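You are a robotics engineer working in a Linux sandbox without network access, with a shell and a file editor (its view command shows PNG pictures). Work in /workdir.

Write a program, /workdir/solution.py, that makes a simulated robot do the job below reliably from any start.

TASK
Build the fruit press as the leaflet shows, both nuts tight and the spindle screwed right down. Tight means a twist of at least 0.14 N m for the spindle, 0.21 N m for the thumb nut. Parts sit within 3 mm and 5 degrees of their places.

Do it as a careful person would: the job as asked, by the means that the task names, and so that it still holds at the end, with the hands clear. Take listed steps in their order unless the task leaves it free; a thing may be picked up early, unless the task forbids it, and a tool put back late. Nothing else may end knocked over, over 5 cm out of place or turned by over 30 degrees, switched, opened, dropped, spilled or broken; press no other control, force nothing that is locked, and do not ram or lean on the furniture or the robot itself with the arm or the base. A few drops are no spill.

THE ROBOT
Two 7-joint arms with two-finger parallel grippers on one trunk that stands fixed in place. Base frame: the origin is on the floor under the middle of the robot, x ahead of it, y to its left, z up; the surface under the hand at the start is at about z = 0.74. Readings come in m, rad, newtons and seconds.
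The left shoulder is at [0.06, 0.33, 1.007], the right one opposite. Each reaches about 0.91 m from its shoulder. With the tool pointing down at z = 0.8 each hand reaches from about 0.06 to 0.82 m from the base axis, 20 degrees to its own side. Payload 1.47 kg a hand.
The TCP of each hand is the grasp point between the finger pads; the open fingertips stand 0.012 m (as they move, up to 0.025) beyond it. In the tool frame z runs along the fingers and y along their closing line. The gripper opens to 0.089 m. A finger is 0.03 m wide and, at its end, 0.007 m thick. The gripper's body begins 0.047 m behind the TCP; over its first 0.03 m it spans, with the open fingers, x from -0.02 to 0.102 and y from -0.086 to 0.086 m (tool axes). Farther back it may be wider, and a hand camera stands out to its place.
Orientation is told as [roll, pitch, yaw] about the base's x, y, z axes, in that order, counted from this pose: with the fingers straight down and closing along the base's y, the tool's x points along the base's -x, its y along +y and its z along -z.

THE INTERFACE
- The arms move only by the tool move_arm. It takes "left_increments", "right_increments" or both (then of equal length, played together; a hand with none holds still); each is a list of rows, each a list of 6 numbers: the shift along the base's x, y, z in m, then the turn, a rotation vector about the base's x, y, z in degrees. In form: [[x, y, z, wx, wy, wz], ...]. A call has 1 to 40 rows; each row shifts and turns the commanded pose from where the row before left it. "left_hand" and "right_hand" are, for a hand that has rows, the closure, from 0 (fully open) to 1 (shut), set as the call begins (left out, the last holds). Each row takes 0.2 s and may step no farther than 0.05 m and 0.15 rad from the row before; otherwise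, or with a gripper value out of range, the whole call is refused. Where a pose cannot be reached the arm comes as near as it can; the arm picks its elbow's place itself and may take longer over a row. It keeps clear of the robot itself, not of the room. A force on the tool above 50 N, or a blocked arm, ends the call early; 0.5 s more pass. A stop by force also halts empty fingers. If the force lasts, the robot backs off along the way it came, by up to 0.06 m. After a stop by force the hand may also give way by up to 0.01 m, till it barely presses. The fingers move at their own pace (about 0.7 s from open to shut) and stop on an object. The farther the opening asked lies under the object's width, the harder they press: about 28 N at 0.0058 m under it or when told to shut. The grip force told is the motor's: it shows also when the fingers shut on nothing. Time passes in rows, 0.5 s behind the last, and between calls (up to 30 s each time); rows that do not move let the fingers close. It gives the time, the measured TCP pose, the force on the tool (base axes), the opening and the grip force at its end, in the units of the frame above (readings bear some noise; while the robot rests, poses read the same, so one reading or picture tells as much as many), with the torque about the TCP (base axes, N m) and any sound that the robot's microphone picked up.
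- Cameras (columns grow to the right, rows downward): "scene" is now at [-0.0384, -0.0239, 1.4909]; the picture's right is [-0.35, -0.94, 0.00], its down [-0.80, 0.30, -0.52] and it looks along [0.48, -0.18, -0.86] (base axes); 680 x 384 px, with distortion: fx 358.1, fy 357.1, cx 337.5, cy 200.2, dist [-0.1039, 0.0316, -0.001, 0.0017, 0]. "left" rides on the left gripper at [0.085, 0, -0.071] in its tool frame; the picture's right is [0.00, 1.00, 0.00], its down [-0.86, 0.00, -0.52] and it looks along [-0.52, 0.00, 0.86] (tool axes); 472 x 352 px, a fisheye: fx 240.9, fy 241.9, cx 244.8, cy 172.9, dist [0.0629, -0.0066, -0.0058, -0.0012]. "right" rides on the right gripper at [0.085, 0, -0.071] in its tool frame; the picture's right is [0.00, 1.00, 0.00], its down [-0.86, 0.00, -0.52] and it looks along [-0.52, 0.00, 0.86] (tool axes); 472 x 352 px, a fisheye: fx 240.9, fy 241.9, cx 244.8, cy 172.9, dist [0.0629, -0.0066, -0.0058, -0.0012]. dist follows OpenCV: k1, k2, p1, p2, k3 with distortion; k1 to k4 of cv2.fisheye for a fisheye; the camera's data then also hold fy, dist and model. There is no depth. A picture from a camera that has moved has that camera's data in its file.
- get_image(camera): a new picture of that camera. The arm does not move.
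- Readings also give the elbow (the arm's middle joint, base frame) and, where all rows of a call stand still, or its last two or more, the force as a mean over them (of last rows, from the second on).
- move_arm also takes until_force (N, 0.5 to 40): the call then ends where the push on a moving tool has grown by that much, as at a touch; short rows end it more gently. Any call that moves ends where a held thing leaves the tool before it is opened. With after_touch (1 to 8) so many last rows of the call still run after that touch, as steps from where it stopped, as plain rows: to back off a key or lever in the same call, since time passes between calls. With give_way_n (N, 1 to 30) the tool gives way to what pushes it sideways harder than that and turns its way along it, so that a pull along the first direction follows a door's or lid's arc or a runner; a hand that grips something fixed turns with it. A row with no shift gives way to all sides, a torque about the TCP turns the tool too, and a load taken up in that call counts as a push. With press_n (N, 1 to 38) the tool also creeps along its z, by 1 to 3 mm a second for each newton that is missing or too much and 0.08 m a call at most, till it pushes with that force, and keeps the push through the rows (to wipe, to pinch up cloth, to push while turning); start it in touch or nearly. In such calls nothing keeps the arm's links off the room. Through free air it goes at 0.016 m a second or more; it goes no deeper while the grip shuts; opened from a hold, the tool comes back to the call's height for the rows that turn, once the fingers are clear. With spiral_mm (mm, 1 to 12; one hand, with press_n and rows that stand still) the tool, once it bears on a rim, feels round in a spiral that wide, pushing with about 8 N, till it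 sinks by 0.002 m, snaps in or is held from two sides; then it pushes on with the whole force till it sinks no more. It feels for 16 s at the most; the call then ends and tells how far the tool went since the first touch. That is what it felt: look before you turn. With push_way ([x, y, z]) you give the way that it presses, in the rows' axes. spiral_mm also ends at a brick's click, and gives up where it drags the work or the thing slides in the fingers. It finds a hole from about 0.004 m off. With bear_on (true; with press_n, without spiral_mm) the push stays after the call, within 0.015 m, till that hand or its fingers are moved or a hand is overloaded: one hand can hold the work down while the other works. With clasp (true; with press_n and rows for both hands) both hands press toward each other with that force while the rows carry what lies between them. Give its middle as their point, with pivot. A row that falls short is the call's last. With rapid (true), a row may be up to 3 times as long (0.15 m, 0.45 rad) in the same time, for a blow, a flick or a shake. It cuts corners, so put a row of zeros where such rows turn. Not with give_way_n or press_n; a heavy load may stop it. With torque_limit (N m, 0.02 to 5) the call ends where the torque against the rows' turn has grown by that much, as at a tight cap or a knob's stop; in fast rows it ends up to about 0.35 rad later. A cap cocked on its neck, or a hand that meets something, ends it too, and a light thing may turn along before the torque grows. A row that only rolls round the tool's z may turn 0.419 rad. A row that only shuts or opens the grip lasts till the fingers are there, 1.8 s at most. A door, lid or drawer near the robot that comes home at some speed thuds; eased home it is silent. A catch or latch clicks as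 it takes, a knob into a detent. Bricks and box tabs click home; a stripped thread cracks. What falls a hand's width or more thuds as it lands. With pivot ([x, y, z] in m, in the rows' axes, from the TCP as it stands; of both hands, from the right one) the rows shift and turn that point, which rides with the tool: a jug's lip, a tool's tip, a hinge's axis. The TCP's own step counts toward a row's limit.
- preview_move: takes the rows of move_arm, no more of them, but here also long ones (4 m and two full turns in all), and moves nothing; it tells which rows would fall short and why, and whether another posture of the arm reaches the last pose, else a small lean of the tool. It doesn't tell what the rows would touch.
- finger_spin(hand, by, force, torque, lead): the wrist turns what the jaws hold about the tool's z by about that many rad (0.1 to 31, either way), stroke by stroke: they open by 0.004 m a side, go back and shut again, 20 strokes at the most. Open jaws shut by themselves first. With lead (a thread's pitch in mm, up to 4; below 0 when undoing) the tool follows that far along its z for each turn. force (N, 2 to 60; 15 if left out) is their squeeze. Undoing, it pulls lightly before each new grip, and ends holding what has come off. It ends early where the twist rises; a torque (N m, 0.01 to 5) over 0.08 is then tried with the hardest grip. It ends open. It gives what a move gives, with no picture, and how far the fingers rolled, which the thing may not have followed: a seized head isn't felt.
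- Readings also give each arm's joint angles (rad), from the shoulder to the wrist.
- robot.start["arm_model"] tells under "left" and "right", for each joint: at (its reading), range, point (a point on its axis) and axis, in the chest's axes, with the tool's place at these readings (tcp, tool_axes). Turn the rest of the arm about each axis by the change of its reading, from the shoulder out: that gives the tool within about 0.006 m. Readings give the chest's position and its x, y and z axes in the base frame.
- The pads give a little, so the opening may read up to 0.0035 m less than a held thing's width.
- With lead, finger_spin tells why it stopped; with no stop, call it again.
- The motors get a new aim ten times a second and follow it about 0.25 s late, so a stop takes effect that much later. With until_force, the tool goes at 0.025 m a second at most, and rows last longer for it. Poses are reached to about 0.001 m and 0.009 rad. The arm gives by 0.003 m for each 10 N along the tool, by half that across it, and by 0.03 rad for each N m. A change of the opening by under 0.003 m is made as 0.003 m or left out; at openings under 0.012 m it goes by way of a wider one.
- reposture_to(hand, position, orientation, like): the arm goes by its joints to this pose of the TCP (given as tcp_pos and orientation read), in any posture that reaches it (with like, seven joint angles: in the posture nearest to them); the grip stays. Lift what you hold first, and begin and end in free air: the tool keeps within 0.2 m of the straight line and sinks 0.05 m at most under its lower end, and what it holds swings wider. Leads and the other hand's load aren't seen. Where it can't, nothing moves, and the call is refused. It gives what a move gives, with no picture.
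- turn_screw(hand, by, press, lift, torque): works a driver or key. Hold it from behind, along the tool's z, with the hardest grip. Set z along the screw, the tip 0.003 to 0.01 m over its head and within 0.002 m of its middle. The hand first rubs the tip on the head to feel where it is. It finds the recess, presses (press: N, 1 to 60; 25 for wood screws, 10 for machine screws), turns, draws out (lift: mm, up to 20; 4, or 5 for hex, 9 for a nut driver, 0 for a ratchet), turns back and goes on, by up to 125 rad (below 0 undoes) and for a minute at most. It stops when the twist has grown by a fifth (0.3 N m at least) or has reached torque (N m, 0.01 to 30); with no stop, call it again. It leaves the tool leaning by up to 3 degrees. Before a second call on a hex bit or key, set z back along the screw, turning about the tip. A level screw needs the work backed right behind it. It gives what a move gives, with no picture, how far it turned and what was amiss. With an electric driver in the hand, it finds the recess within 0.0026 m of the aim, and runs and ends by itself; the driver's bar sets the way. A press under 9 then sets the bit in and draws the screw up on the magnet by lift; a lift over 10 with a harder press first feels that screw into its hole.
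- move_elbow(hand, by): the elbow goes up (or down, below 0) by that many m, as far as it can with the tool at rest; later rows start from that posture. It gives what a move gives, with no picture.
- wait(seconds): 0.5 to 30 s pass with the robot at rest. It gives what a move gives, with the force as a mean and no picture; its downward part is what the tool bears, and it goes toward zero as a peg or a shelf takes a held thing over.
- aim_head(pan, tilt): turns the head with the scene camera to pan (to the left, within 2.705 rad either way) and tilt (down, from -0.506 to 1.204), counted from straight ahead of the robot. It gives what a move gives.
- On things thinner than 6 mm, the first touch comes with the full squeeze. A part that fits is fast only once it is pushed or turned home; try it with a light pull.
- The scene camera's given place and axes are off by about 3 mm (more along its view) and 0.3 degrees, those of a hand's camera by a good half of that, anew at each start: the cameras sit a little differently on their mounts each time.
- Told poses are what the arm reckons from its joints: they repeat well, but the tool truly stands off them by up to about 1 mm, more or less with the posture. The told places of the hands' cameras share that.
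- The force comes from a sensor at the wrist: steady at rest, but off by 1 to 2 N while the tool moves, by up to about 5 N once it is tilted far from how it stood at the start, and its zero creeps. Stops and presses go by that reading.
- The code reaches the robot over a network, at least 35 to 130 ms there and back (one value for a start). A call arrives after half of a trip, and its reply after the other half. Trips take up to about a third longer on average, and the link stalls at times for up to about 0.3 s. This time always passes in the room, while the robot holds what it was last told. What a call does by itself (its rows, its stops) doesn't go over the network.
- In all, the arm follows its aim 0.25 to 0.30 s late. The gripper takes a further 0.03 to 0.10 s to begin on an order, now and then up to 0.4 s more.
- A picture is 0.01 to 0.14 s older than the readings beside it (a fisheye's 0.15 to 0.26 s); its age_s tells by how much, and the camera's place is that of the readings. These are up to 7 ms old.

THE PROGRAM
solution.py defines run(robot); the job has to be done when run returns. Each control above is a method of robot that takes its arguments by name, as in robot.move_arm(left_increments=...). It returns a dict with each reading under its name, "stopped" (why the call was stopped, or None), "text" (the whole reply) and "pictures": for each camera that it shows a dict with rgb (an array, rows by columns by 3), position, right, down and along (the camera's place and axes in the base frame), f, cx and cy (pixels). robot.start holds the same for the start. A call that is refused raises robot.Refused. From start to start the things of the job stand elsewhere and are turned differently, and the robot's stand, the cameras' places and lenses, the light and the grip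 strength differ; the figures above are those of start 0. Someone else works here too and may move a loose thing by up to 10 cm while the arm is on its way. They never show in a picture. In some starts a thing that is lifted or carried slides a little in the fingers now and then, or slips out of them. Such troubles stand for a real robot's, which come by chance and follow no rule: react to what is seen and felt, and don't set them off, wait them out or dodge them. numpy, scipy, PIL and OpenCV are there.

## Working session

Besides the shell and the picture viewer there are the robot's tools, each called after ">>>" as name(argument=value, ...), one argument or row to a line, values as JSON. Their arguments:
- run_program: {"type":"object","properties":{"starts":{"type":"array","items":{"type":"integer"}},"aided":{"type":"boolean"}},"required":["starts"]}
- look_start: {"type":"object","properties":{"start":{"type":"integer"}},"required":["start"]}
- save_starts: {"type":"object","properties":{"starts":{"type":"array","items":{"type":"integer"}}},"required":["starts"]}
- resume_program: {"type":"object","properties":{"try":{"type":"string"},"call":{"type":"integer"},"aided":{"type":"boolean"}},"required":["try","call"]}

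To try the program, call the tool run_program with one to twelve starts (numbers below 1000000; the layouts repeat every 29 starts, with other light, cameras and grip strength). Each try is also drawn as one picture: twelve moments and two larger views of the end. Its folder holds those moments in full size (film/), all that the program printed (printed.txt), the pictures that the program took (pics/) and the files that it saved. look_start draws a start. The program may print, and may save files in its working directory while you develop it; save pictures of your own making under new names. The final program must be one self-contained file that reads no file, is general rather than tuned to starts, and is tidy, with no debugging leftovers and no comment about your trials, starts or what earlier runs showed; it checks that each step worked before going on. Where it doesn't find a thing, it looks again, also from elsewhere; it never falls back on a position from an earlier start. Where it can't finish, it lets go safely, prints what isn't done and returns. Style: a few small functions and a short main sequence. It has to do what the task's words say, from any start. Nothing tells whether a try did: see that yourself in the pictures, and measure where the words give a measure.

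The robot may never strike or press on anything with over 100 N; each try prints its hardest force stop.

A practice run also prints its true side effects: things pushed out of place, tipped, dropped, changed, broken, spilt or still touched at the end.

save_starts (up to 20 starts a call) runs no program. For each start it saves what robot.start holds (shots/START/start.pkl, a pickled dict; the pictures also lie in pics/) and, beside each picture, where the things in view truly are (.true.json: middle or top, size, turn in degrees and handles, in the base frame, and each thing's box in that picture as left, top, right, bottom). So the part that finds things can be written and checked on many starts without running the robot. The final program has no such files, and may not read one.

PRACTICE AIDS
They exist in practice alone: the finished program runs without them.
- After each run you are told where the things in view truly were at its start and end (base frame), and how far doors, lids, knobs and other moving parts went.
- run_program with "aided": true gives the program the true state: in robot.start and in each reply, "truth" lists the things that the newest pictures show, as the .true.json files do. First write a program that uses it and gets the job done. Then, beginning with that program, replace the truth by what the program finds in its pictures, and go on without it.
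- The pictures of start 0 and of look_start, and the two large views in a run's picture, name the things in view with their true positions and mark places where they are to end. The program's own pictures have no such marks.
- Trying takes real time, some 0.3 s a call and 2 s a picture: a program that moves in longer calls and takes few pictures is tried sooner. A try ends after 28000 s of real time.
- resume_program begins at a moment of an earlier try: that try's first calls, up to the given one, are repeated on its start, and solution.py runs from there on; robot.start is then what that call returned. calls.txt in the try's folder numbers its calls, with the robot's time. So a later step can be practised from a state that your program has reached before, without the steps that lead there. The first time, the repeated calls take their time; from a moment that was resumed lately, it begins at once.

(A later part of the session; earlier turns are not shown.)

```bash
cd /workdir; grep -B8 -A6 "grip has failed" runs/030_start0/log.txt | cut -c1-160 | tail -11; echo;  grep -B3 -A5 "grip has failed" runs/030_start22/log.txt | cut -c1-160; echo; grep -B28 -A3 "does not go in" runs/030_start17/log.txt | cut -c1-160 | grep -v anchor; echo; grep -B32 -A22 "does not go in" runs/030_start18/log.txt | cut -c1-160| grep -v anchor; echo; grep -A1 "spun" runs/030_start25/log.txt | cut -c1-130
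```

```text
 426   665s found black hoop 0.98+0.73 [300.28 109.5  750.  ] t0 0.32+0.34 [318.32 112.94 750.  ] t0
 426   665s PLAN black hoop base [ 0.  0. 50.] r x82 z2 lean10 c0.3 tw-132/-24 st0.33
 428   671s hover black hoop 0.77 [-0.48  0.96  0.  ] [ 0.    0.   -0.05]
 433   677s gripped 13.31 0.00 [0.5 0.1 1.9]
black hoop: the grip has failed
 437   684s found black hoop 1.00+0.70 [265.03  62.23 750.  ] t0 0.34+0.28 [246.15  62.41 750.  ] t0
 443   694s found black hoop 1.09+0.69 [265.17  62.18 750.  ] t0 0.32+0.29 [284.7   63.37 750.  ] t0
 443   694s PLAN black hoop base [ 0.  0. 50.] r x82 z1 lean15 c0.7 tw-124/-24 st0.26
 445   702s hover black hoop 0.79 [-0.67  1.42 -0.  ] [0.   0.   0.36]
 451   709s gripped 0.49 14.10 [ 0.6 -0.7  0.6]
 458   720s in hand black hoop 0.77 foot [-0.85  0.39 -0.33] [-0.01 -0.62 -0.27] TRUE [ 1.91  0.36 -1.85] tilt 0/0.4

 526   842s PLAN red hoop base [  0.   0. 126.] r x-28 z9 lean0 c0.0 tw-37/24 st0.51
 528   847s hover red hoop 0.55 [0.26 1.09 0.  ] [ 0.    0.   -0.07]
 531   852s gripped 0.49 0.00 [-0.3 -0.2  0.5]
red hoop: the grip has failed
 535   857s found red hoop 1.21+0.74 [ 611.32 -483.17  750.  ] t0 0.38+0.29 [ 628.29 -481.9   750.  ] t0
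 541   868s found red hoop 1.23+0.69 [ 611.28 -482.89  750.  ] t0 0.41+0.16 [ 621.35 -496.33  750.  ] t0
 541   868s PLAN red hoop base [  0.   0. 126.] r x-28 z9 lean0 c0.0 tw-42/12 st0.53
 543   874s hover red hoop 0.57 [0.12 0.78 0.  ] [0.   0.   0.22]
 546   878s gripped 0.36 18.50 [-0.8 -0.5  0.2]

 201   422s mouth [-0.6  -0.25 -8.5 ] [0.06 0.07 0.17] [0.4 0.  0.1]
 202   424s touch [-0.2   0.05 -1.4 ] [-0.9 -0.3  3.2] 22.10 -0.98
 206   427s sits stave 0.81 [ 0.47  0.62 -0.01] [-0.04 -0.78  0.32]
 206   427s PLAN stave base [47.63 27.5  34.  ] l x-5 z98 lean-15 c4.0 tw-55/-24 st0.52
 212   438s hover rack 0.62 [-0.18  0.25  0.  ] [0.   0.   0.11]
 218   445s gripped 0.70 11.90 [-0.3 -0.1  0.3]
 225   454s in hand stave 0.81 foot [-0.12  1.   -1.25] [ 0.58 -0.01  0.07] TRUE [-1.18  1.32  1.24] tilt 0/0.5
 233   466s mouth [ 0.02 -0.22 -8.78] [-0.06  0.07  0.15] [ 0.1 -0.1 -0.2]
 234   468s touch [ 0.22 -0.02 -2.68] [-0.3  0.1  2.3] 11.90 -1.43
 238   471s sits stave 0.66 [-2.21 -1.51  3.09] [ 0.62  0.59 -0.8 ]
 238   471s PLAN stave base [ 0. 55. 34.] r x0 z87 lean-15 c2.1 tw-21/73 st0.63
 244   484s hover rack 0.74 [-0.26  1.97  0.  ] [ 0.    0.   -0.13]
 247   488s gripped 1.49 22.10 [ 0.2 -0.3  0.9]
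 254   498s in hand stave 0.60 foot [-1.07 -2.05 -2.46] [-0.87  0.79  0.87] TRUE [ 0.74 -0.15  2.68] tilt 1/1.3
 262   510s mouth [-0.59 -0.55 -8.43] [ 0.22  0.06 -0.3 ] [ 0.7 -0.2  1. ]
 263   512s touch [-0.19 -0.25 -3.03] [ 0.2 -0.1  2.8] 22.10 -0.60
 267   515s sits stave 0.83 [-1.33 -0.47  0.22] [-0.06  0.21 -0.67]
 267   515s PLAN stave base [ -0. -55.  34.] l x-1 z80 lean-45 c6.0 tw-76/62 st0.51
 273   528s hover rack 0.62 [ 0.42 -2.59  0.  ] [0.   0.   0.23]
 279   535s gripped 0.42 11.90 [-0.3 -0.3  0.2]
 286   546s in hand stave 0.64 foot [ 0.75 -0.05 -0.23] [ 0.06 -0.19 -0.48] TRUE [ -1.21   0.75 -18.95] tilt 2/0.2
 294   556s in hand stave 0.62 foot [ 0.03 -0.24  1.31] [-0.23  0.02 -0.4 ] TRUE [ -2.42   1.87 -19.27] tilt 4/0.2
 302   568s in hand stave 0.63 foot [0.07 0.22 1.62] [ 0.33  0.05 -0.5 ] TRUE [ -2.53   1.28 -21.24] tilt 4/0.5
 310   578s in hand stave 0.62 foot [-0.17 -0.23  0.4 ] [-0.36  0.08  0.19] TRUE [ -3.13   1.91 -21.69] tilt 5/0.4
 318   589s in hand stave 0.61 foot [ 0.06  0.14 -0.46] [ 0.17 -0.08 -0.11] TRUE [ -3.11   1.7  -21.67] tilt 5/0.1
 326   599s in hand stave 0.58 foot [-0.13 -0.02  0.54] [-0.09  0.17 -0.02] TRUE [ -3.7    1.69 -21.5 ] tilt 6/0.3
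stave: it does not go in
 331   620s set down [ 0.25 -0.18 22.46] [ 0.  -0.2  0.7]
 339   633s found stave 1.19+0.64 [ 509.13 -260.52  795.  ] t0 1.19+0.63 [ 509.33 -260.82  798.57] t1
 345   660s found stave 0.99+0.77 [ 509.46 -260.52  795.02] t0 1.11+0.74 [ 509.44 -260.45  795.  ] t0

 590  1094s gripped 0.29 29.60 [-5.   0.7  2.4]
 591  1164s spun 30 26.83 200.20 the twist at the wrist rose to the torque asked for ['right_moment: [0.02, -0.01, -0.01]', 'fingers rolled: 13.16', 'strokes: 8
 593  1165s sits thumb nut 0.70 [2.47 1.3  1.36] [-0.34 -0.92 -0.08]
 595  1169s found thumb nut 1.41+0.93 [ 436.08 -478.39  749.  ] t0 1.08+0.51 [ 436.05 -478.31  749.  ] t180
 595  1169s PLAN thumb nut base [  0. 100. 208.] r x0 z4 lean0 c0.0 tw-8/1 st0.33
 597  1172s hover thumb nut 0.83 [ 0.47 -0.29  0.  ] [0. 0. 0.]
 603  1180s gripped 0.75 29.90 [-0.6  0.1  0.5]
 610  1190s in hand thumb nut 0.84 foot [-0.52 -2.09 -0.21] [0.23 0.04 0.  ] 
 618  1203s mouth [ 0.96  0.75 -4.76] [-0.09  0.26 -0.06] [0.6 1.7 0.1]
 619  1210s felt [0.26 0.55 0.94] [-0.2  0.6  0.5] stopped in row 2 (right hand): it sank and bears again, or is held from two sides; the commanded pose is now 
 620  1212s pulled 8.00 [-0.1 -0.2 -0.5] stopped in row 4 (right hand): the force on the tool changed by as much as was asked; the commanded pose now lies on th
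 623  1214s sits thumb nut 0.83 [ 0.66 -0.14 -0.37] [-0.02  0.05 -0.02]
 623  1214s SAVED thumb_nut
 629  1224s axis 0.64 [  0.16  99.85 207.47]
 636  1234s gripped 0.44 29.60 [-3.1 -0.5  0.7]
 637  1297s spun 30 -150.28 202.50 None ['right_moment: [0.05, -0.02, 0.0]', 'fingers rolled: 19.373', 'strokes: 7']
 639  1298s sits thumb nut 0.70 [-1.21 -0.76  1.9 ] [ 0.05  0.67 -0.  ]
 645  1310s gripped 0.75 29.90 [-2.7 -0.6  0.8]
 646  1381s spun 30 -81.42 200.80 the twist at the wrist rose to the torque asked for ['right_moment: [0.04, -0.05, 0.0]', 'fingers rolled: 18.727', 'strokes: 8
 648  1382s sits thumb nut 0.80 [ 0.42 -0.77 -0.66] [-0.07 -0.09 -0.01]
 650  1386s found spindle 0.71+0.81 [ 338.51 -469.78  751.45] t87 0.69+0.75 [ 338.46 -469.58  751.28] t87
 656  1399s found spindle 0.72+0.77 [ 338.48 -469.8   751.89] t89 0.72+0.76 [ 338.43 -469.73  751.77] t89
 656  1399s PLAN spindle base [  0.   0. 198.] r x0 z11 lean-64 c3.0 tw52/60 st0.29
 660  1412s hover spindle 0.70 [-0.22 -0.26  2.13] [-0.65  2.22  0.11]
 663  1417s gripped 0.41 13.50 [-0.9 -0.1  0.9]
 670  1428s in hand spindle 0.37 foot [ 1.4   0.9  -6.09] [ 2.33 -0.6  -0.01] 
 676  1436s in hand spindle 0.39 foot [ 0.81 -0.61 -3.25] [-2.25  1.22  0.24] 
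 682  1443s in hand spindle 0.38 foot [ 1.31  0.77 -5.55] [ 2.58 -0.57  0.28] 
 688  1450s in hand spindle 0.28 foot [ 1.67 -0.71 -0.63] [-1.14 -0.39 -0.42] 
 694  1457s in hand spindle 0.30 foot [ 1.05  0.23 -2.33] [-0.75 -0.31 -0.57] 
 700  1465s in hand spindle 0.30 foot [ 1.17 -0.61 -2.24] [-1.51 -0.5  -0.71] 
spindle: it does not go in
 704  1487s set down [ 0.28 -0.64  1.89] [-1.  -0.1  0.8]
 708  1492s found spindle 0.66+0.69 [ 543.29 -375.26  750.58] t84 0.66+0.68 [ 543.37 -375.66  750.5 ] t83
 714  1506s found spindle 0.71+0.70 [ 543.55 -375.24  751.2 ] t85 0.71+0.64 [ 543.55 -375.15  750.62] t84
 714  1506s PLAN spindle base [  0.   0. 198.] r x-0 z8 lean-55 c2.5 tw5/43 st0.54
 718  1520s hover spindle 0.74 [-0.27  0.1   0.51] [-0.12  0.59 -0.28]
 721  1524s gripped 0.67 13.50 [-0.2  0.   0.6]
spindle: it has slipped out of the fingers
 724  1529s found spindle 0.67+0.60 [ 497.99 -317.2   750.76] t84 0.65+0.59 [ 498.28 -316.35  750.57] t84
 730  1543s found spindle 0.68+0.64 [ 498.46 -315.95  750.72] t84 0.67+0.64 [ 498.4  -315.9   750.58] t84
 730  1543s PLAN spindle base [  0.   0. 198.] r x-0 z11 lean-64 c3.0 tw-33/67 st0.42
 734  1560s hover spindle 0.72 [-0.46  0.39  0.9 ] [ 2.89 -0.91  0.4 ]
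 737  1564s gripped 0.65 13.50 [-0.5 -0.1  0.9]
 744  1577s in hand spindle 0.77 foot [ 2.05 -1.58 -3.77] [-2.41 -0.27  1.9 ] 
 752  1589s mouth [-0.4   0.67 -2.27] [ 0.01 -0.14 -0.07] [ 0.1  0.4 -0.4]
 753  1607s felt [-1.6   1.37 -0.67] [-9.8 -3.8 11. ] None ['right_moment: [0.19, -0.11, 0.2]', 'the right tool went since the first touch: [-0.0014, 0.0011, -0
 754  1608s pulled 7.90 [-4.7 -1.8  1.7] stopped in row 2 (right hand): the force on the tool changed by as much as was asked; the commanded pose now lies on th
 757  1611s sits spindle 0.78 [-1.12  0.36 -1.38] [-0.82  1.18 -7.22]
 757  1611s SAVED spindle
 765  1626s axis 0.69 [ -0.72   0.12 196.54]
 772  1636s gripped 1.41 23.90 [-0.2 -0.1  0.8]
 773  1645s spun 4.16 -125.57 191.68 None ['right_moment: [0.07, -0.06, -0.01]', 'fingers rolled: 4.154', 'strokes: 2']

 813  1465s spun 30 -160.27 202.80 None ['right_moment: [0.0, 0.09, 0.02]', 'fingers rolled: 19.373', 'strokes: 7']
 815  1466s sits thumb nut 0.63 [-1.07 -0.47  0.98] [-0.13 -0.04 -0.02]
--
 820  1548s spun 30 -90.92 198.60 the twist at the wrist rose to the torque asked for ['right_moment: [0.02, 0.13, 0.02]', 'finger
 822  1549s sits thumb nut 0.80 [ 0.01 -0.48  1.21] [ 0.4  -0.19 -0.03]
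--
 863  1679s spun 30 -156.89 202.10 None ['right_moment: [0.02, 0.12, 0.03]', 'fingers rolled: 19.373', 'strokes: 7']
 865  1680s sits thumb nut 0.68 [-0.14 -0.75  1.82] [-0.46 -0.54 -0.01]
--
 871  1764s spun 30 -124.18 198.50 None ['right_moment: [0.0, 0.14, 0.03]', 'fingers rolled: 19.46', 'strokes: 8']
 873  1765s sits thumb nut 0.77 [0.29 0.4  0.55] [ 1.01 -0.08  0.  ]
--
 880  1844s spun 30 -176.17 196.70 None ['right_moment: [-0.03, 0.19, 0.02]', 'fingers rolled: 16.249', 'strokes: 8']
 882  1845s sits thumb nut 0.60 [-1.82 -1.72  5.98] [ 0.4  -2.14  0.03]
--
 892  1872s spun 30 44.49 202.60 the twist at the wrist rose to the torque asked for ['right_moment: [-0.05, 0.16, 0.02]', 'finger
 894  1873s sits thumb nut 0.70 [ 0.55  2.22 -0.76] [0.15 0.21 0.03]
--
 898  1890s spun 30 44.84 202.00 the twist at the wrist rose to the torque asked for ['right_moment: [-0.04, 0.17, 0.02]', 'finger
 900  1891s sits thumb nut 0.67 [ 0.08  1.42 -1.88] [-0.24  0.39  0.02]
--
 946  1991s spun 2.14 -125.20 196.09 None ['right_moment: [-0.02, 0.17, 0.03]', 'fingers rolled: 2.147', 'strokes: 2']
 948  1993s sits spindle 0.70 [ 0.26  1.42 -1.51] [-0.53  0.13  0.04]
--
 955  2013s spun 3.14 -125.46 192.68 None ['right_moment: [-0.08, 0.25, 0.03]', 'fingers rolled: 3.142', 'strokes: 2']
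 957  2014s sits spindle 0.69 [0.2  1.24 0.01] [-0.51 -0.06  0.41]
--
 964  2034s spun 3.14 -125.10 191.38 None ['right_moment: [0.0, 0.22, 0.03]', 'fingers rolled: 3.142', 'strokes: 2']
 966  2035s sits spindle 0.70 [-0.08  1.36 -0.47] [-0.43  0.15 -0.1 ]
--
 973  2055s spun 3.14 -125.30 189.18 None ['right_moment: [-0.08, 0.18, 0.03]', 'fingers rolled: 3.142', 'strokes: 2']
 975  2056s sits spindle 0.64 [ 0.24  1.1  -0.44] [-0.35  0.07 -0.07]
--
 982  2076s spun 3.14 -125.61 187.48 None ['right_moment: [-0.1, 0.16, 0.02]', 'fingers rolled: 3.142', 'strokes: 2']
 984  2077s sits spindle 0.64 [ 0.56  1.26 -0.85] [-0.45 -0.25  0.32]
--
 988  2093s spun 3.14 -125.53 184.68 None ['right_moment: [-0.06, 0.18, 0.03]', 'fingers rolled: 3.142', 'strokes: 2']
 990  2094s sits spindle 0.63 [0.3  1.17 0.02] [-0.38 -0.1   0.04]
--
 997  2114s spun 3.14 -125.19 183.18 None ['right_moment: [-0.1, 0.16, 0.02]', 'fingers rolled: 3.142', 'strokes: 2']
 999  2116s sits spindle 0.67 [ 0.32  1.16 -0.36] [-0.72 -0.   -0.07]
--
1006  2136s spun 3.14 -125.55 181.78 None ['right_moment: [0.0, 0.17, 0.02]', 'fingers rolled: 3.142', 'strokes: 2']
1008  2136s sits spindle 0.70 [ 0.31  0.64 -1.11] [-0.7  -0.14  0.05]
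--
1015  2168s spun 3.14 18.05 179.88 the twist at the wrist rose to the torque asked for ['right_moment: [-0.03, 0.19, 0.03]', 'fing
1017  2170s sits spindle 0.71 [-0.84  0.27 -0.09] [  0.99  -0.29 -13.14]
```

```bash
cd /workdir; wc -l src/*.py; cat src/hand.py src/plan.py
```

```text
  156 src/geometry.py
  164 src/hand.py
  170 src/look.py
   23 src/main.py
   61 src/parts.py
  354 src/plan.py
   68 src/search.py
  345 src/steps.py
  120 src/vision.py
 1461 total


# ---------------------------------------------------------------- the hands

FULL_OPENING = 88.8 * MM
FULL_STRETCH = 0.637
DOWN = frame(turn=(0, 180, 0))
STILL = [0.0] * 6


def aimed(at, bearing=0.0, lean=0.0):
    """A tool pose, fingers down, its camera side toward a bearing and leaning to that side."""
    return frame(at, (0, 0, bearing + 180)) @ frame(turn=(0, -lean, 0)) @ DOWN


def backed(pose, distance):
    return pose @ frame((0, 0, -distance))


def tilt_of(pose):
    return np.degrees(np.arccos(np.clip(-pose[2, 2], -1, 1)))


def finger_reach(opening):
    """How far the fingertips stand beyond the TCP."""
    return np.sqrt(0.055 ** 2 - (opening / 2 - 0.009) ** 2) - 0.030


@functools.cache
def gripper(opening):
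    """The shape of the gripper in the tool frame."""
    half, tip = opening / MM / 2, finger_reach(opening) / MM
    solids = [Solid((40, 110), (-65, -46)), Solid((56, 124), (-95, -65)), Solid((74, 110), (-150, -95)),
              Solid(84, (-250, -150)), Solid((30, 36), (-135, -88), (-45, 0, 0)),
              Solid((32, 30), (-95, -62), (86, 0, 0)), Solid((50, 14), (-125, -95), (55, 0, 0))]
    for width, thickness, start, end in ((30, 7, 40, 0), (18, 14.5, 36, 6), (28, 19, 48, 36),
                                         (22, 27, 55, 48), (22, 43, 85, 55)):
        solids += both(lambda s: Solid((width, thickness), (tip - start, tip - end), (0, s * (half + thickness / 2), 0)))
    return Shape(*solids)


class Hand:
    """One arm with its gripper and camera. `latest` holds the robot's newest readings."""

    def __init__(self, robot, side, latest):
        self.robot, self.side, self.latest = robot, side, latest
        self.sign = 1 if side == "left" else -1
        self.shoulder = np.array([0.06, self.sign * 0.33, 1.007])
        self.mount = self.base = self.held = None

    def call(self, control, **arguments):
        try:
            reply = getattr(self.robot, control)(**arguments)
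        except self.robot.Refused as refusal:
            raise Trouble(f"{control} was refused: {refusal}") from refusal
        self.latest.update(reply)
        return reply

    def read(self, name):
        return np.array(self.latest[f"{self.side}_{name}"])

    @property
    def pose(self):
        turn = Rotation.from_euler("xyz", self.read("orientation")).as_rotvec(degrees=True)
        return frame(self.read("tcp_pos"), turn) @ DOWN

    def wrist(self, pose):
        """For a tool pose: how far the arm stretches, and how far its last joint turns."""
        way = (0, 0, -0.247) - apply(inverse(pose), self.shoulder)
        return np.hypot(way[2], np.hypot(way[0], way[1]) - 0.076), bearing_of(way)

    def forearm(self, pose):
        """For a tool pose: points along the forearm from the wrist on, with the elbow up."""
        stretch, twist = self.wrist(pose)
        wrist = apply(pose, around(-0.076, twist, -0.247))
        elbow = (wrist + self.shoulder) / 2 + (0, 0, np.sqrt(max(0, 0.325 ** 2 - stretch ** 2 / 4)))
        return np.linspace(wrist, elbow, 8)[:5]

    def contorted(self):
        joints = self.read("joint angles")
        return abs(joints[2]) > 0.7 or abs(joints[6]) > 2.7

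    def within_reach(self, pose):
        """The pose, drawn toward the shoulder as far as the arm's length demands."""
        inward = (self.shoulder - apply(pose, (0, 0, -0.247))) * (1, 1, 0)
        for _ in range(4):
            pose = frame(inward / np.linalg.norm(inward) * max(0, self.wrist(pose)[0] - FULL_STRETCH)) @ pose
        return pose

    def split(self, pose):
        """A pose as radius and heading from the shoulder, height, swing from the vertical and twist."""
        axis, way = np.cross((0, 0, -1), pose[:3, 2]), pose[:3, 3] - self.shoulder
        swing = axis / (np.linalg.norm(axis) + 1e-12) * tilt_of(pose)
        natural = bearing_of(apply(pose, (0, 0, -0.247)) - self.shoulder) + self.wrist(pose)[1]
        twist = natural + wrapped(bearing_of((frame(turn=-swing) @ pose)[:3, 0]) - natural)
        return np.r_[np.hypot(*way[:2]), bearing_of(way), pose[2, 3], swing, twist]

    def rows(self, poses, step, turn):
        """The increments that lead from where the tool is through the poses, in arcs about the shoulder."""
        path = [self.pose]
        for pose in poses:
            start, end = self.split(path[-1]), self.split(pose)
            change = np.abs(end - start)
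            length = np.linalg.norm(change[:3] * (1, np.radians(max(start[0], end[0])), 1))
            count = int(max(length / step, (np.linalg.norm(change[3:6]) + change[6]) / turn)) + 1
            for state in np.linspace(start, end, count + 1)[1:]:
                at = self.shoulder * (1, 1, 0) + around(*state[:3])
                path.append(self.within_reach(frame(at, state[3:6]) @ aimed((0, 0, 0), state[6])))
        rows = [np.r_[(b - a)[:3, 3], turn_of(b @ inverse(a))] for a, b in zip(path, path[1:])]
        parts = [int(np.linalg.norm(row[:3]) / (1.03 * step + MM / 4)) + 1 for row in rows]
        return [(row / count).tolist() for row, count in zip(rows, parts) for _ in range(count)]

    def play(self, rows, opening=None, **options):
        """Run rows. Returns why they were stopped, if they were."""
        if opening is not None:
            options[f"{self.side}_hand"] = float(np.clip(1 - opening / FULL_OPENING, 0, 1))
        for first in range(0, len(rows), 40):
            reply = self.call("move_arm", **{f"{self.side}_increments": rows[first:first + 40]}, **options)
            if any("out of reach" in key for key in reply):
                raise Trouble(f"the {self.side} arm fell short")
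            if "left the tool" in (reply["stopped"] or ""):
                raise Trouble("it has slipped out of the fingers")
            if reply["stopped"]:
                return reply["stopped"]
        return None

    def move(self, *poses, pace=1.0, opening=None):
        """Move through free air and come to rest."""
        stopped = self.play(self.rows(poses, 0.048 * pace, 8.4 * pace) + [STILL], opening, rapid=pace > 1)
        if stopped:
            raise Trouble(stopped)

    def line_up(self, pose, points):
        """Move to a pose so closely that points, which ride with the tool there, are in their places."""
        for _ in range(4):
            self.move(pose)
            if np.abs(apply(self.pose @ inverse(pose), points) - points)[..., :2].max() < 0.3 * MM:
                return

    def creep(self, *poses, force, step=5 * MM):
        """Move slowly till a touch. Returns how far short of the last pose that was."""
        self.play(self.rows(poses, step, 2), until_force=force)
        return apart(self.pose, poses[-1])

    def feel_in(self):
        """Press down and feel round in a spiral for the hole."""
        self.play([STILL] * 2, press_n=9, spiral_mm=3.5, push_way=[0, 0, -1])

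    def grip(self, opening):
        self.play([STILL], opening)
        return float(self.read("grip_width"))

    def reposture(self, pose):
        """Go to a pose with the elbow up and the wrist mid-range."""
        heading, twist = np.radians(self.split(pose)[[1, 6]])
        with contextlib.suppress(Trouble):
            self.call("reposture_to", hand=self.side, position=pose[:3, 3].tolist(),
                      orientation=Rotation.from_matrix((pose @ DOWN)[:3, :3]).as_euler("xyz").tolist(),
                      like=[-self.sign * heading, 0, 0, 1.8, 0, 1.0, self.sign * (twist - heading)])

    def look(self):
        picture = self.call("get_image", camera=self.side)["pictures"][self.side]
        mount = np.eye(4) if self.mount is None else self.mount
        return View(picture, mount, [(gripper(round(max(0, self.read("grip_width") - 1.5 * MM), 3)), self.pose)])


# ---------------------------------------------------------------- things and how to hold them

APPROACH = 55 * MM
UPRIGHT = np.eye(4)


@dataclasses.dataclass(eq=False)
class Grip:
    """The tool's pose in a part's frame, the part's width there, how awkward it is, and if it serves to fit the part."""
    pose: np.ndarray
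    width: float
    cost: float
    firm: bool = True

    @property
    def shut(self):
        return round(self.width, 3)

    @property
    def wide(self):
        return round(self.width + 14 * MM, 3)

    @property
    def loose(self):
        return round(self.width + 4 * MM, 3)


def pinch(width, x, z, lean, bearing=0, cost=0.0):
    """A grip whose fingers point at (x, 0) and whose lowest corner is at the height z, in mm."""
    tip = np.array([x, 0, z + 15 * abs(np.sin(np.radians(lean)))]) * MM
    return Grip(backed(aimed(tip, bearing, lean), finger_reach(width * MM)), width * MM, cost + (lean / 45) ** 2)


def regripped(turn, grip):
    return Grip(turn @ grip.pose, grip.width, grip.cost)


def overturned(grip):
    """The same grip with the camera on the other side."""
    return Grip(grip.pose @ yawed(180), grip.width, grip.cost + 1.5)


def turned(degrees, grip, out=0):
    """A grip moved out along the part's y, in mm, and then turned about its z."""
    return regripped(yawed(degrees) @ frame((0, out * MM, 0)), grip)


def stave_grip(x, z, lean):
    """A grip on a stave's top, the cheaper the more of the pads bears on it."""
    grip = pinch(12, x, z, lean)
    across, _, along = apply(inverse(grip.pose), np.mgrid[-10.5:11, 0:1, 70.5:107].reshape(3, -1).T * MM).T
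    grip.cost += 300 / max(1, np.sum((np.abs(across) < 15 * MM) & (along < finger_reach(grip.width))))
    return grip


def flat_grips(width, height, slants, turn, cost):
    """Grips, from (lean, z) pairs, on a part that lies with its axis at a height. Slanting ones can stand it up."""
    return [turned(turn, pinch(width, height - 1.7 - 15 * np.cos(np.radians(lean)), z, -lean, 0, cost)) for lean, z in slants]


LEANS = range(-45, 46, 15)
SLANTS = [(35, 80), (45, 80), (55, 80), *itertools.product((70, 90), (10, 40, 70))]
PLATE_GRIPS = [pinch(24, 0, 17, lean) for lean in LEANS]
BLOCK_GRIPS = [pinch(44, -lean / 5, 100, lean) for lean in LEANS] + flat_grips(44, 12, ((55, 95), (70, 50), (90, 50)), 0, 2)
BLOCK_GRIPS += [regripped(flipped(BLOCK), grip) for grip in BLOCK_GRIPS if tilt_of(grip.pose) > 40]
STAVE_GRIPS = [stave_grip(x - lean / 4.5, z - abs(lean) / 20, lean) for lean in (-15, 0, 15) for x in range(-8, 9, 4) for z in (99, 93, 87)]
STAVE_GRIPS += [turned(90, pinch(22, -lean / 4.5, 87, lean, cost=2)) for lean in (-15, 0, 15)]
STAVE_GRIPS += flat_grips(12, 11, SLANTS, 0, 5) + [dataclasses.replace(grip, firm=False) for grip in flat_grips(22, 6, SLANTS, 90, 5)]
LUG_GRIPS = [pinch(14, 83 - lean / 10, 1.5, side * lean, 90 - 90 * side, (lean / 20) ** 2) for lean in range(5, 31, 5) for side in (-1, 1)]
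RIM_GRIPS = [turned(angle, pinch(18.3, -lean / 4, 9 - abs(lean) / 5, lean, bearing), 57)
             for angle in range(0, 180, 30) for lean in range(-30, 31, 15) for bearing in (0, 180)]
WALL_GRIPS = [turned(angle, pinch(4, -lean / 4, 3, lean, bearing, 3), 64.5)
              for angle in (0, 45, 135) for lean in range(-30, 31, 15) for bearing in (0, 180)]
BAR_GRIPS = [pinch(32, x, 3, lean, cost=abs(x) / 30) for x in (-50, -25, 0, 25, 50) for lean in LEANS]
NUT_GRIPS = [pinch(29.5, 0, 4 - abs(lean) / 20, lean, cost=abs(lean) / 15) for lean in LEANS]
NUT_GRIPS += [pinch(29.5, -1.5, 1.7, -45, cost=4), regripped(flipped(NUT), pinch(29.5, 8, 1.7, -45, cost=4))]
HANDLE_GRIPS = [regripped(frame((x * MM, 0, 57.5 * MM), (90, 0, 0)), pinch(13.6, 0, z, lean, bearing, 13 + max(z, -5)))
                for x in (-33, 33) for lean, z in ((0, -5), (0, -3), (-18, -7), (18, -7)) for bearing in (0, 180)]
SHAFT_GRIPS = [grip for roll in (83, 90, 97) for grip in flat_grips(13.5, 9.4, ((55, 8), (64, 11), (84, 5), (84, 17)), roll, 1)]
SPINDLE_GRIPS = [pinch(24, 0, 47, 0), *SHAFT_GRIPS, *map(overturned, SHAFT_GRIPS), *HANDLE_GRIPS]


@dataclasses.dataclass(eq=False)
class Thing:
    """Something on the table. It looks the same turned by `period` degrees about its z, and may rest in several ways."""
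    name: str
    shape: Shape
    colour: tuple = None
    period: int = 360
    grips: list = ()
    rests: list = (UPRIGHT,)
    pose: np.ndarray = None

    @property
    def middle(self):
        return frame(self.shape.middle)

    @property
    def fallen(self):
        return self.pose is None or abs(self.pose[2, 2]) < 0.95

    def twins(self):
        flips = [UPRIGHT, flipped(STAVE)] if self.shape is STAVE else [UPRIGHT]
        return [yawed(angle) @ flip for angle in range(0, 360, self.period) for flip in flips]


@dataclasses.dataclass(eq=False)
class Seat:
    """Poses for a part in the frame of an anchor, and how far it slides down into them."""
    anchor: Thing
    places: list
    depth: float
    threaded: bool = False


def overhang(tool, thing, held):
    """How far a held thing sticks out level from the line that the fingers close on. It may swing down about that line."""
    across = np.cross(tool[:3, 1], (0, 0, 1))
    lever = across @ (tool @ inverse(held) @ thing.middle - tool)[:3, 3]
    return across * np.clip(3 * lever, -0.15, 0.15) * (abs(lever) > 0.02 and tilt_of(tool @ inverse(held)) > 150)


class Bench:
    """What is known of the table, and the hands that work at it."""

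    def __init__(self, robot):
        latest = dict(robot.start)
        self.right, self.left = self.hands = [Hand(robot, side, latest) for side in ("right", "left")]
        self.busy, self.mishaps = self.left, []
        self.table = Thing("table", None, pose=UPRIGHT)
        self.leaflet = Thing("leaflet", LEAFLET)
        self.base = Thing("base", BASE, RED, 1)
        self.rack = Thing("rack", RACK, PALE_WOOD, 180)
        self.holder = Thing("holder", HOLDER, PALE_WOOD, 180)
        self.plate = Thing("plate", PLATE, DARK_WOOD, 15, PLATE_GRIPS)
        self.block = Thing("block", BLOCK, STEEL, 15, BLOCK_GRIPS, [UPRIGHT, *FALLEN_BLOCK])
        self.staves = [Thing("stave", STAVE, BRIGHT_WOOD, 180, STAVE_GRIPS, [UPRIGHT, *FALLEN_STAVE]) for _ in POCKETS]
        self.black_hoop = Thing("black hoop", BLACK_HOOP, BLACK, 180, LUG_GRIPS + WALL_GRIPS)
        self.red_hoop = Thing("red hoop", RED_HOOP, RED, 180, RIM_GRIPS)
        self.bar = Thing("crossbar", BAR, RED, 180, BAR_GRIPS)
        self.nuts = [Thing("thumb nut", NUT, BRASS, 15, NUT_GRIPS, [UPRIGHT, *FALLEN_NUT]) for _ in range(2)]
        self.spindle = Thing("spindle", SPINDLE, STEEL + HANDLE, 180, SPINDLE_GRIPS, [shifted(UPRIGHT, z=4 * MM), *LYING_SPINDLE])
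        self.things = [self.leaflet, self.base, self.rack, *self.staves, self.black_hoop, self.red_hoop, self.bar,
                       self.block, self.plate, self.holder, *self.nuts, self.spindle]

    @property
    def area(self):
        """The corners of the part of the table that the parts lie on."""
        if self.base.pose is None:
            return np.array([(0.25, -0.6), (0.75, 0.2)])
        return self.base.pose[:2, 3] + [(-0.24, -0.67), (0.42, 0.55)]

    def bodies(self, *but):
        return [(thing.shape, thing.pose) for thing in self.things if thing.pose is not None and thing not in but]

    def racked(self):
        """The staves that stand in the rack."""
        return [stave for stave in self.staves if stave.pose is not None
                and any(apart(stave.pose, self.rack.pose @ pocket) < 5 * MM for pocket in POCKETS)]

    def looks(self, thing):
        """The shape to look for, which for the rack includes its staves, and the bodies that may hide it."""
        if thing is not self.rack:
            return thing.shape, self.bodies(thing)
        places = [inverse(thing.pose) @ stave.pose for stave in self.racked()] if thing.pose is not None else POCKETS
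        staves = [Solid(*sizes, place[:3, 3] / MM) for place in places for sizes in STAVE_SIZES]
        return Shape(*RACK.solids, *staves), self.bodies(thing, *self.racked())

    def put(self, thing, pose):
        """Note a thing's pose. The rack's staves go with it."""
        if thing is self.rack:
            for stave, pocket in zip(self.staves, POCKETS) if thing.pose is None else ():
                stave.pose = pose @ pocket
            for stave in self.racked() if thing.pose is not None else ():
                stave.pose = pose @ inverse(thing.pose) @ stave.pose
        thing.pose = pose

    def clearance(self, points, *but):
        """How far each point is, seen from above, from all things but the named ones."""
        return KDTree(np.vstack([apply(pose, shape.points)[:, :2] for shape, pose in self.bodies(*but)])).query(points[:, :2])[0]

    def free_spots(self, thing, rest):
        """Points on the table for a thing turned as given: roomy, near the press and well apart."""
        spots = table_grid(*self.base.pose[:2, 3] + [(-0.125, -0.45), (0.16, 0.4)], 0.025).reshape(-1, 3)
        lack, found = 0.04 + np.ptp(apply(rest, thing.shape.points)[:, :2], axis=0).max() / 2 - self.clearance(spots, thing), []
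        for spot in spots[np.argsort(np.linalg.norm(spots - apply(self.base.pose, (0.05, 0, 0)), axis=1) + 8 * np.maximum(lack, 0))]:
            if all(np.linalg.norm(spot - other) > 0.06 for other in found):
                found.append(spot)
        return found[:8]

    def table_stops(self, thing):
        """Seats on the table for a thing, in the ways it can rest."""
        rests = {STAVE: [UPRIGHT, *FALLEN_STAVE[:2]], BLOCK: [UPRIGHT, FALLEN_BLOCK[0]], SPINDLE: [LYING_SPINDLE[0], UPRIGHT],
                 NUT: [UPRIGHT, shifted(FALLEN_NUT[1], z=8 * MM)]}.get(thing.shape, [UPRIGHT])
        for rest in rests:
            turn = thing.period if rest is UPRIGHT or thing.shape is STAVE else 360
            for spot, yaw in itertools.product(self.free_spots(thing, rest), range(0, turn, 45)):
                if gap(thing.shape, place := frame(spot, (0, 0, yaw)) @ rest, self.bodies(thing)) > 8 * MM:
                    yield Seat(self.table, [place], 0)

    def stopovers(self, thing):
        """Seats where a thing can be put down for a new grip."""
        if thing.shape is STAVE and not thing.fallen:
            empty = [pocket for pocket in POCKETS if all(apart(stave.pose, self.rack.pose @ pocket) > 5 * MM for stave in self.racked())]
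            empty.sort(key=lambda pocket: apart(self.rack.pose @ pocket, self.base.pose))
            yield from (Seat(self.rack, [pocket], 11 * MM) for pocket in empty[:6])
        yield from self.table_stops(thing)

    def room(self, hand, tool, opening, *but):
        """How far gripper and forearm stay from the table, the wall at its right end and all things but the named ones."""
        shape, bodies, forearm = gripper(opening), self.bodies(*but), hand.forearm(tool)
        _, right, low = apply(tool, shape.points).min(0)
        arm = [other.distance(apply(inverse(pose), forearm), 0.08).min() - 0.055
               for other, pose in bodies if pose[2, 3] + other.middle[2] + other.radius > forearm[:, 2].min() - 0.08]
        return min(gap(shape, tool, bodies), *arm, 8 * (low - TABLE_Z), right - self.area[0, 1] + 0.06)

    def sky(self, tool, load=None):
        """The pose above a tool's at which it and its load, a (thing, grip pose) pair, pass over everything."""
        low = apply(tool, gripper(0.02).points)[:, 2].min()
        if load:
            low = min(low, apply(tool @ inverse(load[1]), load[0].shape.points)[:, 2].min()) - np.linalg.norm(overhang(tool, *load))
        high = max(TABLE_Z + 0.214, *(pose[2, 3] + shape.high[2] for shape, pose in self.bodies(self.leaflet, load and load[0])), 0)
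        return shifted(tool, z=max(0, high + 15 * MM - low))


# ---------------------------------------------------------------- choosing a way

@dataclasses.dataclass
class Plan:
    hand: Hand
    thing: Thing
    grip: Grip
    pick: np.ndarray
    lift: list
    seat: Seat
    place: np.ndarray
    cost: float

    @property
    def goal(self):
        return self.seat.anchor.pose @ self.place


def strain(hand, tool):
    """How awkward a tool pose is for an arm. Infinite where it cannot take it."""
    stretch, twist = hand.wrist(tool)
    spread = np.linalg.norm((apply(tool, (0, 0, -0.247)) - hand.shoulder)[:2])
    beside = np.linalg.norm((apply(tool, [(0.09, 0, -0.08), (0, 0, -0.2)]) - hand.shoulder * (1, -1, 1))[:, :2], axis=1).min()
    if not 0.125 < stretch < FULL_STRETCH + 0.5 * MM or abs(twist) > 155 or spread < 0.19 or beside < 0.225 or tilt_of(tool) > 65:
        return np.inf
    return (twist / 180) ** 4 + (tilt_of(tool) / 90) ** 2 + max(0, stretch - 0.6) * 10 + max(0, 0.24 - stretch) * 10


def way_up(bench, hand, tool, load, aside=(0, 0)):
    """The poses from a tool's up to its sky, or None if the gripper or its load would touch something."""
    thing, grip = load

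    def room_for_load(pose):
        return gap(thing.shape, pose @ inverse(grip.pose), bench.bodies(thing))

    rise, slack, path = bench.sky(tool, (thing, grip.pose))[2, 3] - tool[2, 3], min(0, room_for_load(tool)) - 1.5 * MM, []
    for height in [*(z for z in np.r_[4, 13, 27, 46, 70:300:20] * MM if z < rise), rise]:
        pose = shifted(hand.within_reach(shifted(tool, *aside, 1.15 * height)), z=-0.15 * height)
        if room_for_load(pose) < min(3 * MM, np.linalg.norm((pose - tool)[:2, 3]) + slack) or bench.room(hand, pose, grip.loose, thing) < -0.5 * MM:
            return None
        path.append(pose)
    return path


def crowding(room):
    return np.inf if room < -0.5 * MM else 3 * max(0, 1 - room / (10 * MM)) ** 2


@functools.cache
def starts(hand, thing, grip):
    """The twins of a thing at which an arm can take it by a grip, as (strain, twin) pairs."""
    pairs = [(strain(hand, thing.pose @ twin @ grip.pose), number) for number, twin in enumerate(thing.twins)]
    return [pair for pair in pairs if pair[0] < np.inf]


@functools.cache
def ends(hand, thing, grip, seat):
    """The places and twins in a seat at which an arm can hold a thing by a grip, with the strain."""
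    found = []
    for place, twin in itertools.product(range(len(seat.places)), range(len(thing.twins))) if grip.firm or not seat.depth else ():
        tool = seat.anchor.pose @ seat.places[place] @ thing.twins[twin] @ grip.pose
        if (cost := strain(hand, tool)) < np.inf and hand.wrist(shifted(tool, z=seat.depth + 5 * MM))[0] < FULL_STRETCH + 0.5 * MM:
            found.append((cost, (place, twin)))
    return found


@functools.cache
def picking(bench, hand, thing, grip, twin):
    """How crowded a grip on a thing is, the tool's pose for it and the way up from there."""
    tool = thing.pose @ thing.twins[twin] @ grip.pose
    room = bench.room(hand, tool, grip.shut - 3 * MM, thing)
    for back in (0, 0.02, APPROACH):
        room = min(room, bench.room(hand, backed(tool, back), grip.wide, thing)) if crowding(room) < np.inf else room
    asides = [(0, 0)] + [around(size, angle)[:2] for size in (0.025, 0.05) for angle in range(0, 360, 45)]
    if crowding(room) < np.inf and gap(gripper(grip.wide), tool, [(thing.shape, thing.pose)]) > 0.5 * MM:
        for aside in asides if thing.shape is BAR or tilt_of(thing.pose) < 170 else asides[:1]:
            if lift := way_up(bench, hand, tool, (thing, grip), aside):
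                return crowding(room), tool, lift
    return np.inf, None, None


@functools.cache
def placing(bench, hand, thing, grip, seat, end):
    """How crowded it is to hold a thing in a seat."""
    tool = seat.anchor.pose @ seat.places[end[0]] @ thing.twins[end[1]] @ grip.pose
    cost = crowding(min(bench.room(hand, tool, opening, thing) for opening in (grip.shut, grip.loose)))
    return cost if cost < np.inf and way_up(bench, hand, tool, (thing, grip)) else np.inf


def choose(bench, things, seat, kind):
    """The easiest way to bring one of the things, which are like `kind`, straight into a seat, or None."""
    options, best = [], None
    for thing, hand, grip in itertools.product(things, bench.hands, kind.grips):
        cost = grip.cost + 0.8 * (hand is not bench.busy) + 0.6 * sum(bench.mishaps.count(choice) for choice in (hand, grip))
        cost -= 6 * np.linalg.norm(thing.pose[:3, 3] - bench.right.shoulder) * (len(things) > 1)
        options += [(cost + first + last, hand, grip, thing, twin, end)
                    for first, twin in starts(hand, thing, grip) for last, end in ends(hand, kind, grip, seat)]
    for cost, hand, grip, thing, twin, end in sorted(options, key=lambda option: option[0]):
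        least = best.cost if best else np.inf
        if cost < least and (cost := cost + placing(bench, hand, kind, grip, seat, end)) < least:
            extra, tool, lift = picking(bench, hand, thing, grip, twin)
            if cost + extra < least:
                best = Plan(hand, thing, grip, tool, lift, seat, seat.places[end[0]] @ kind.twins[end[1]], cost + extra)
    return best


def next_leg(bench, things, seat):
    """The first leg of a way into a seat, with as few stopovers for a new grip as can be, two at most."""
    for cached in (starts, ends, picking, placing):
        cached.cache_clear()
    if not things:
        raise Trouble("it is lost")
    kind, onward = min(things, key=lambda thing: thing.fallen), {seat: 0}
    if plan := choose(bench, things, seat, kind):
        return plan
    stops = {stop: dataclasses.replace(kind, pose=stop.anchor.pose @ stop.places[0]) for stop in bench.stopovers(kind)}
    for _ in range(2):
        goals, onward, plans = sorted(onward.items(), key=lambda goal: goal[1]), {}, []
        for stop, moved in stops.items():
            costs = (later + leg.cost for goal, later in goals if (leg := choose(bench, [moved], goal, kind)))
            if len(plans) < 6 and (cost := next(costs, None)) is not None:
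                onward[stop] = cost
                plans += filter(None, [choose(bench, things, stop, kind)])
        if plans:
            return min(plans, key=lambda plan: plan.cost + onward[plan.seat])
    raise Trouble("there is no way to grip it")
```

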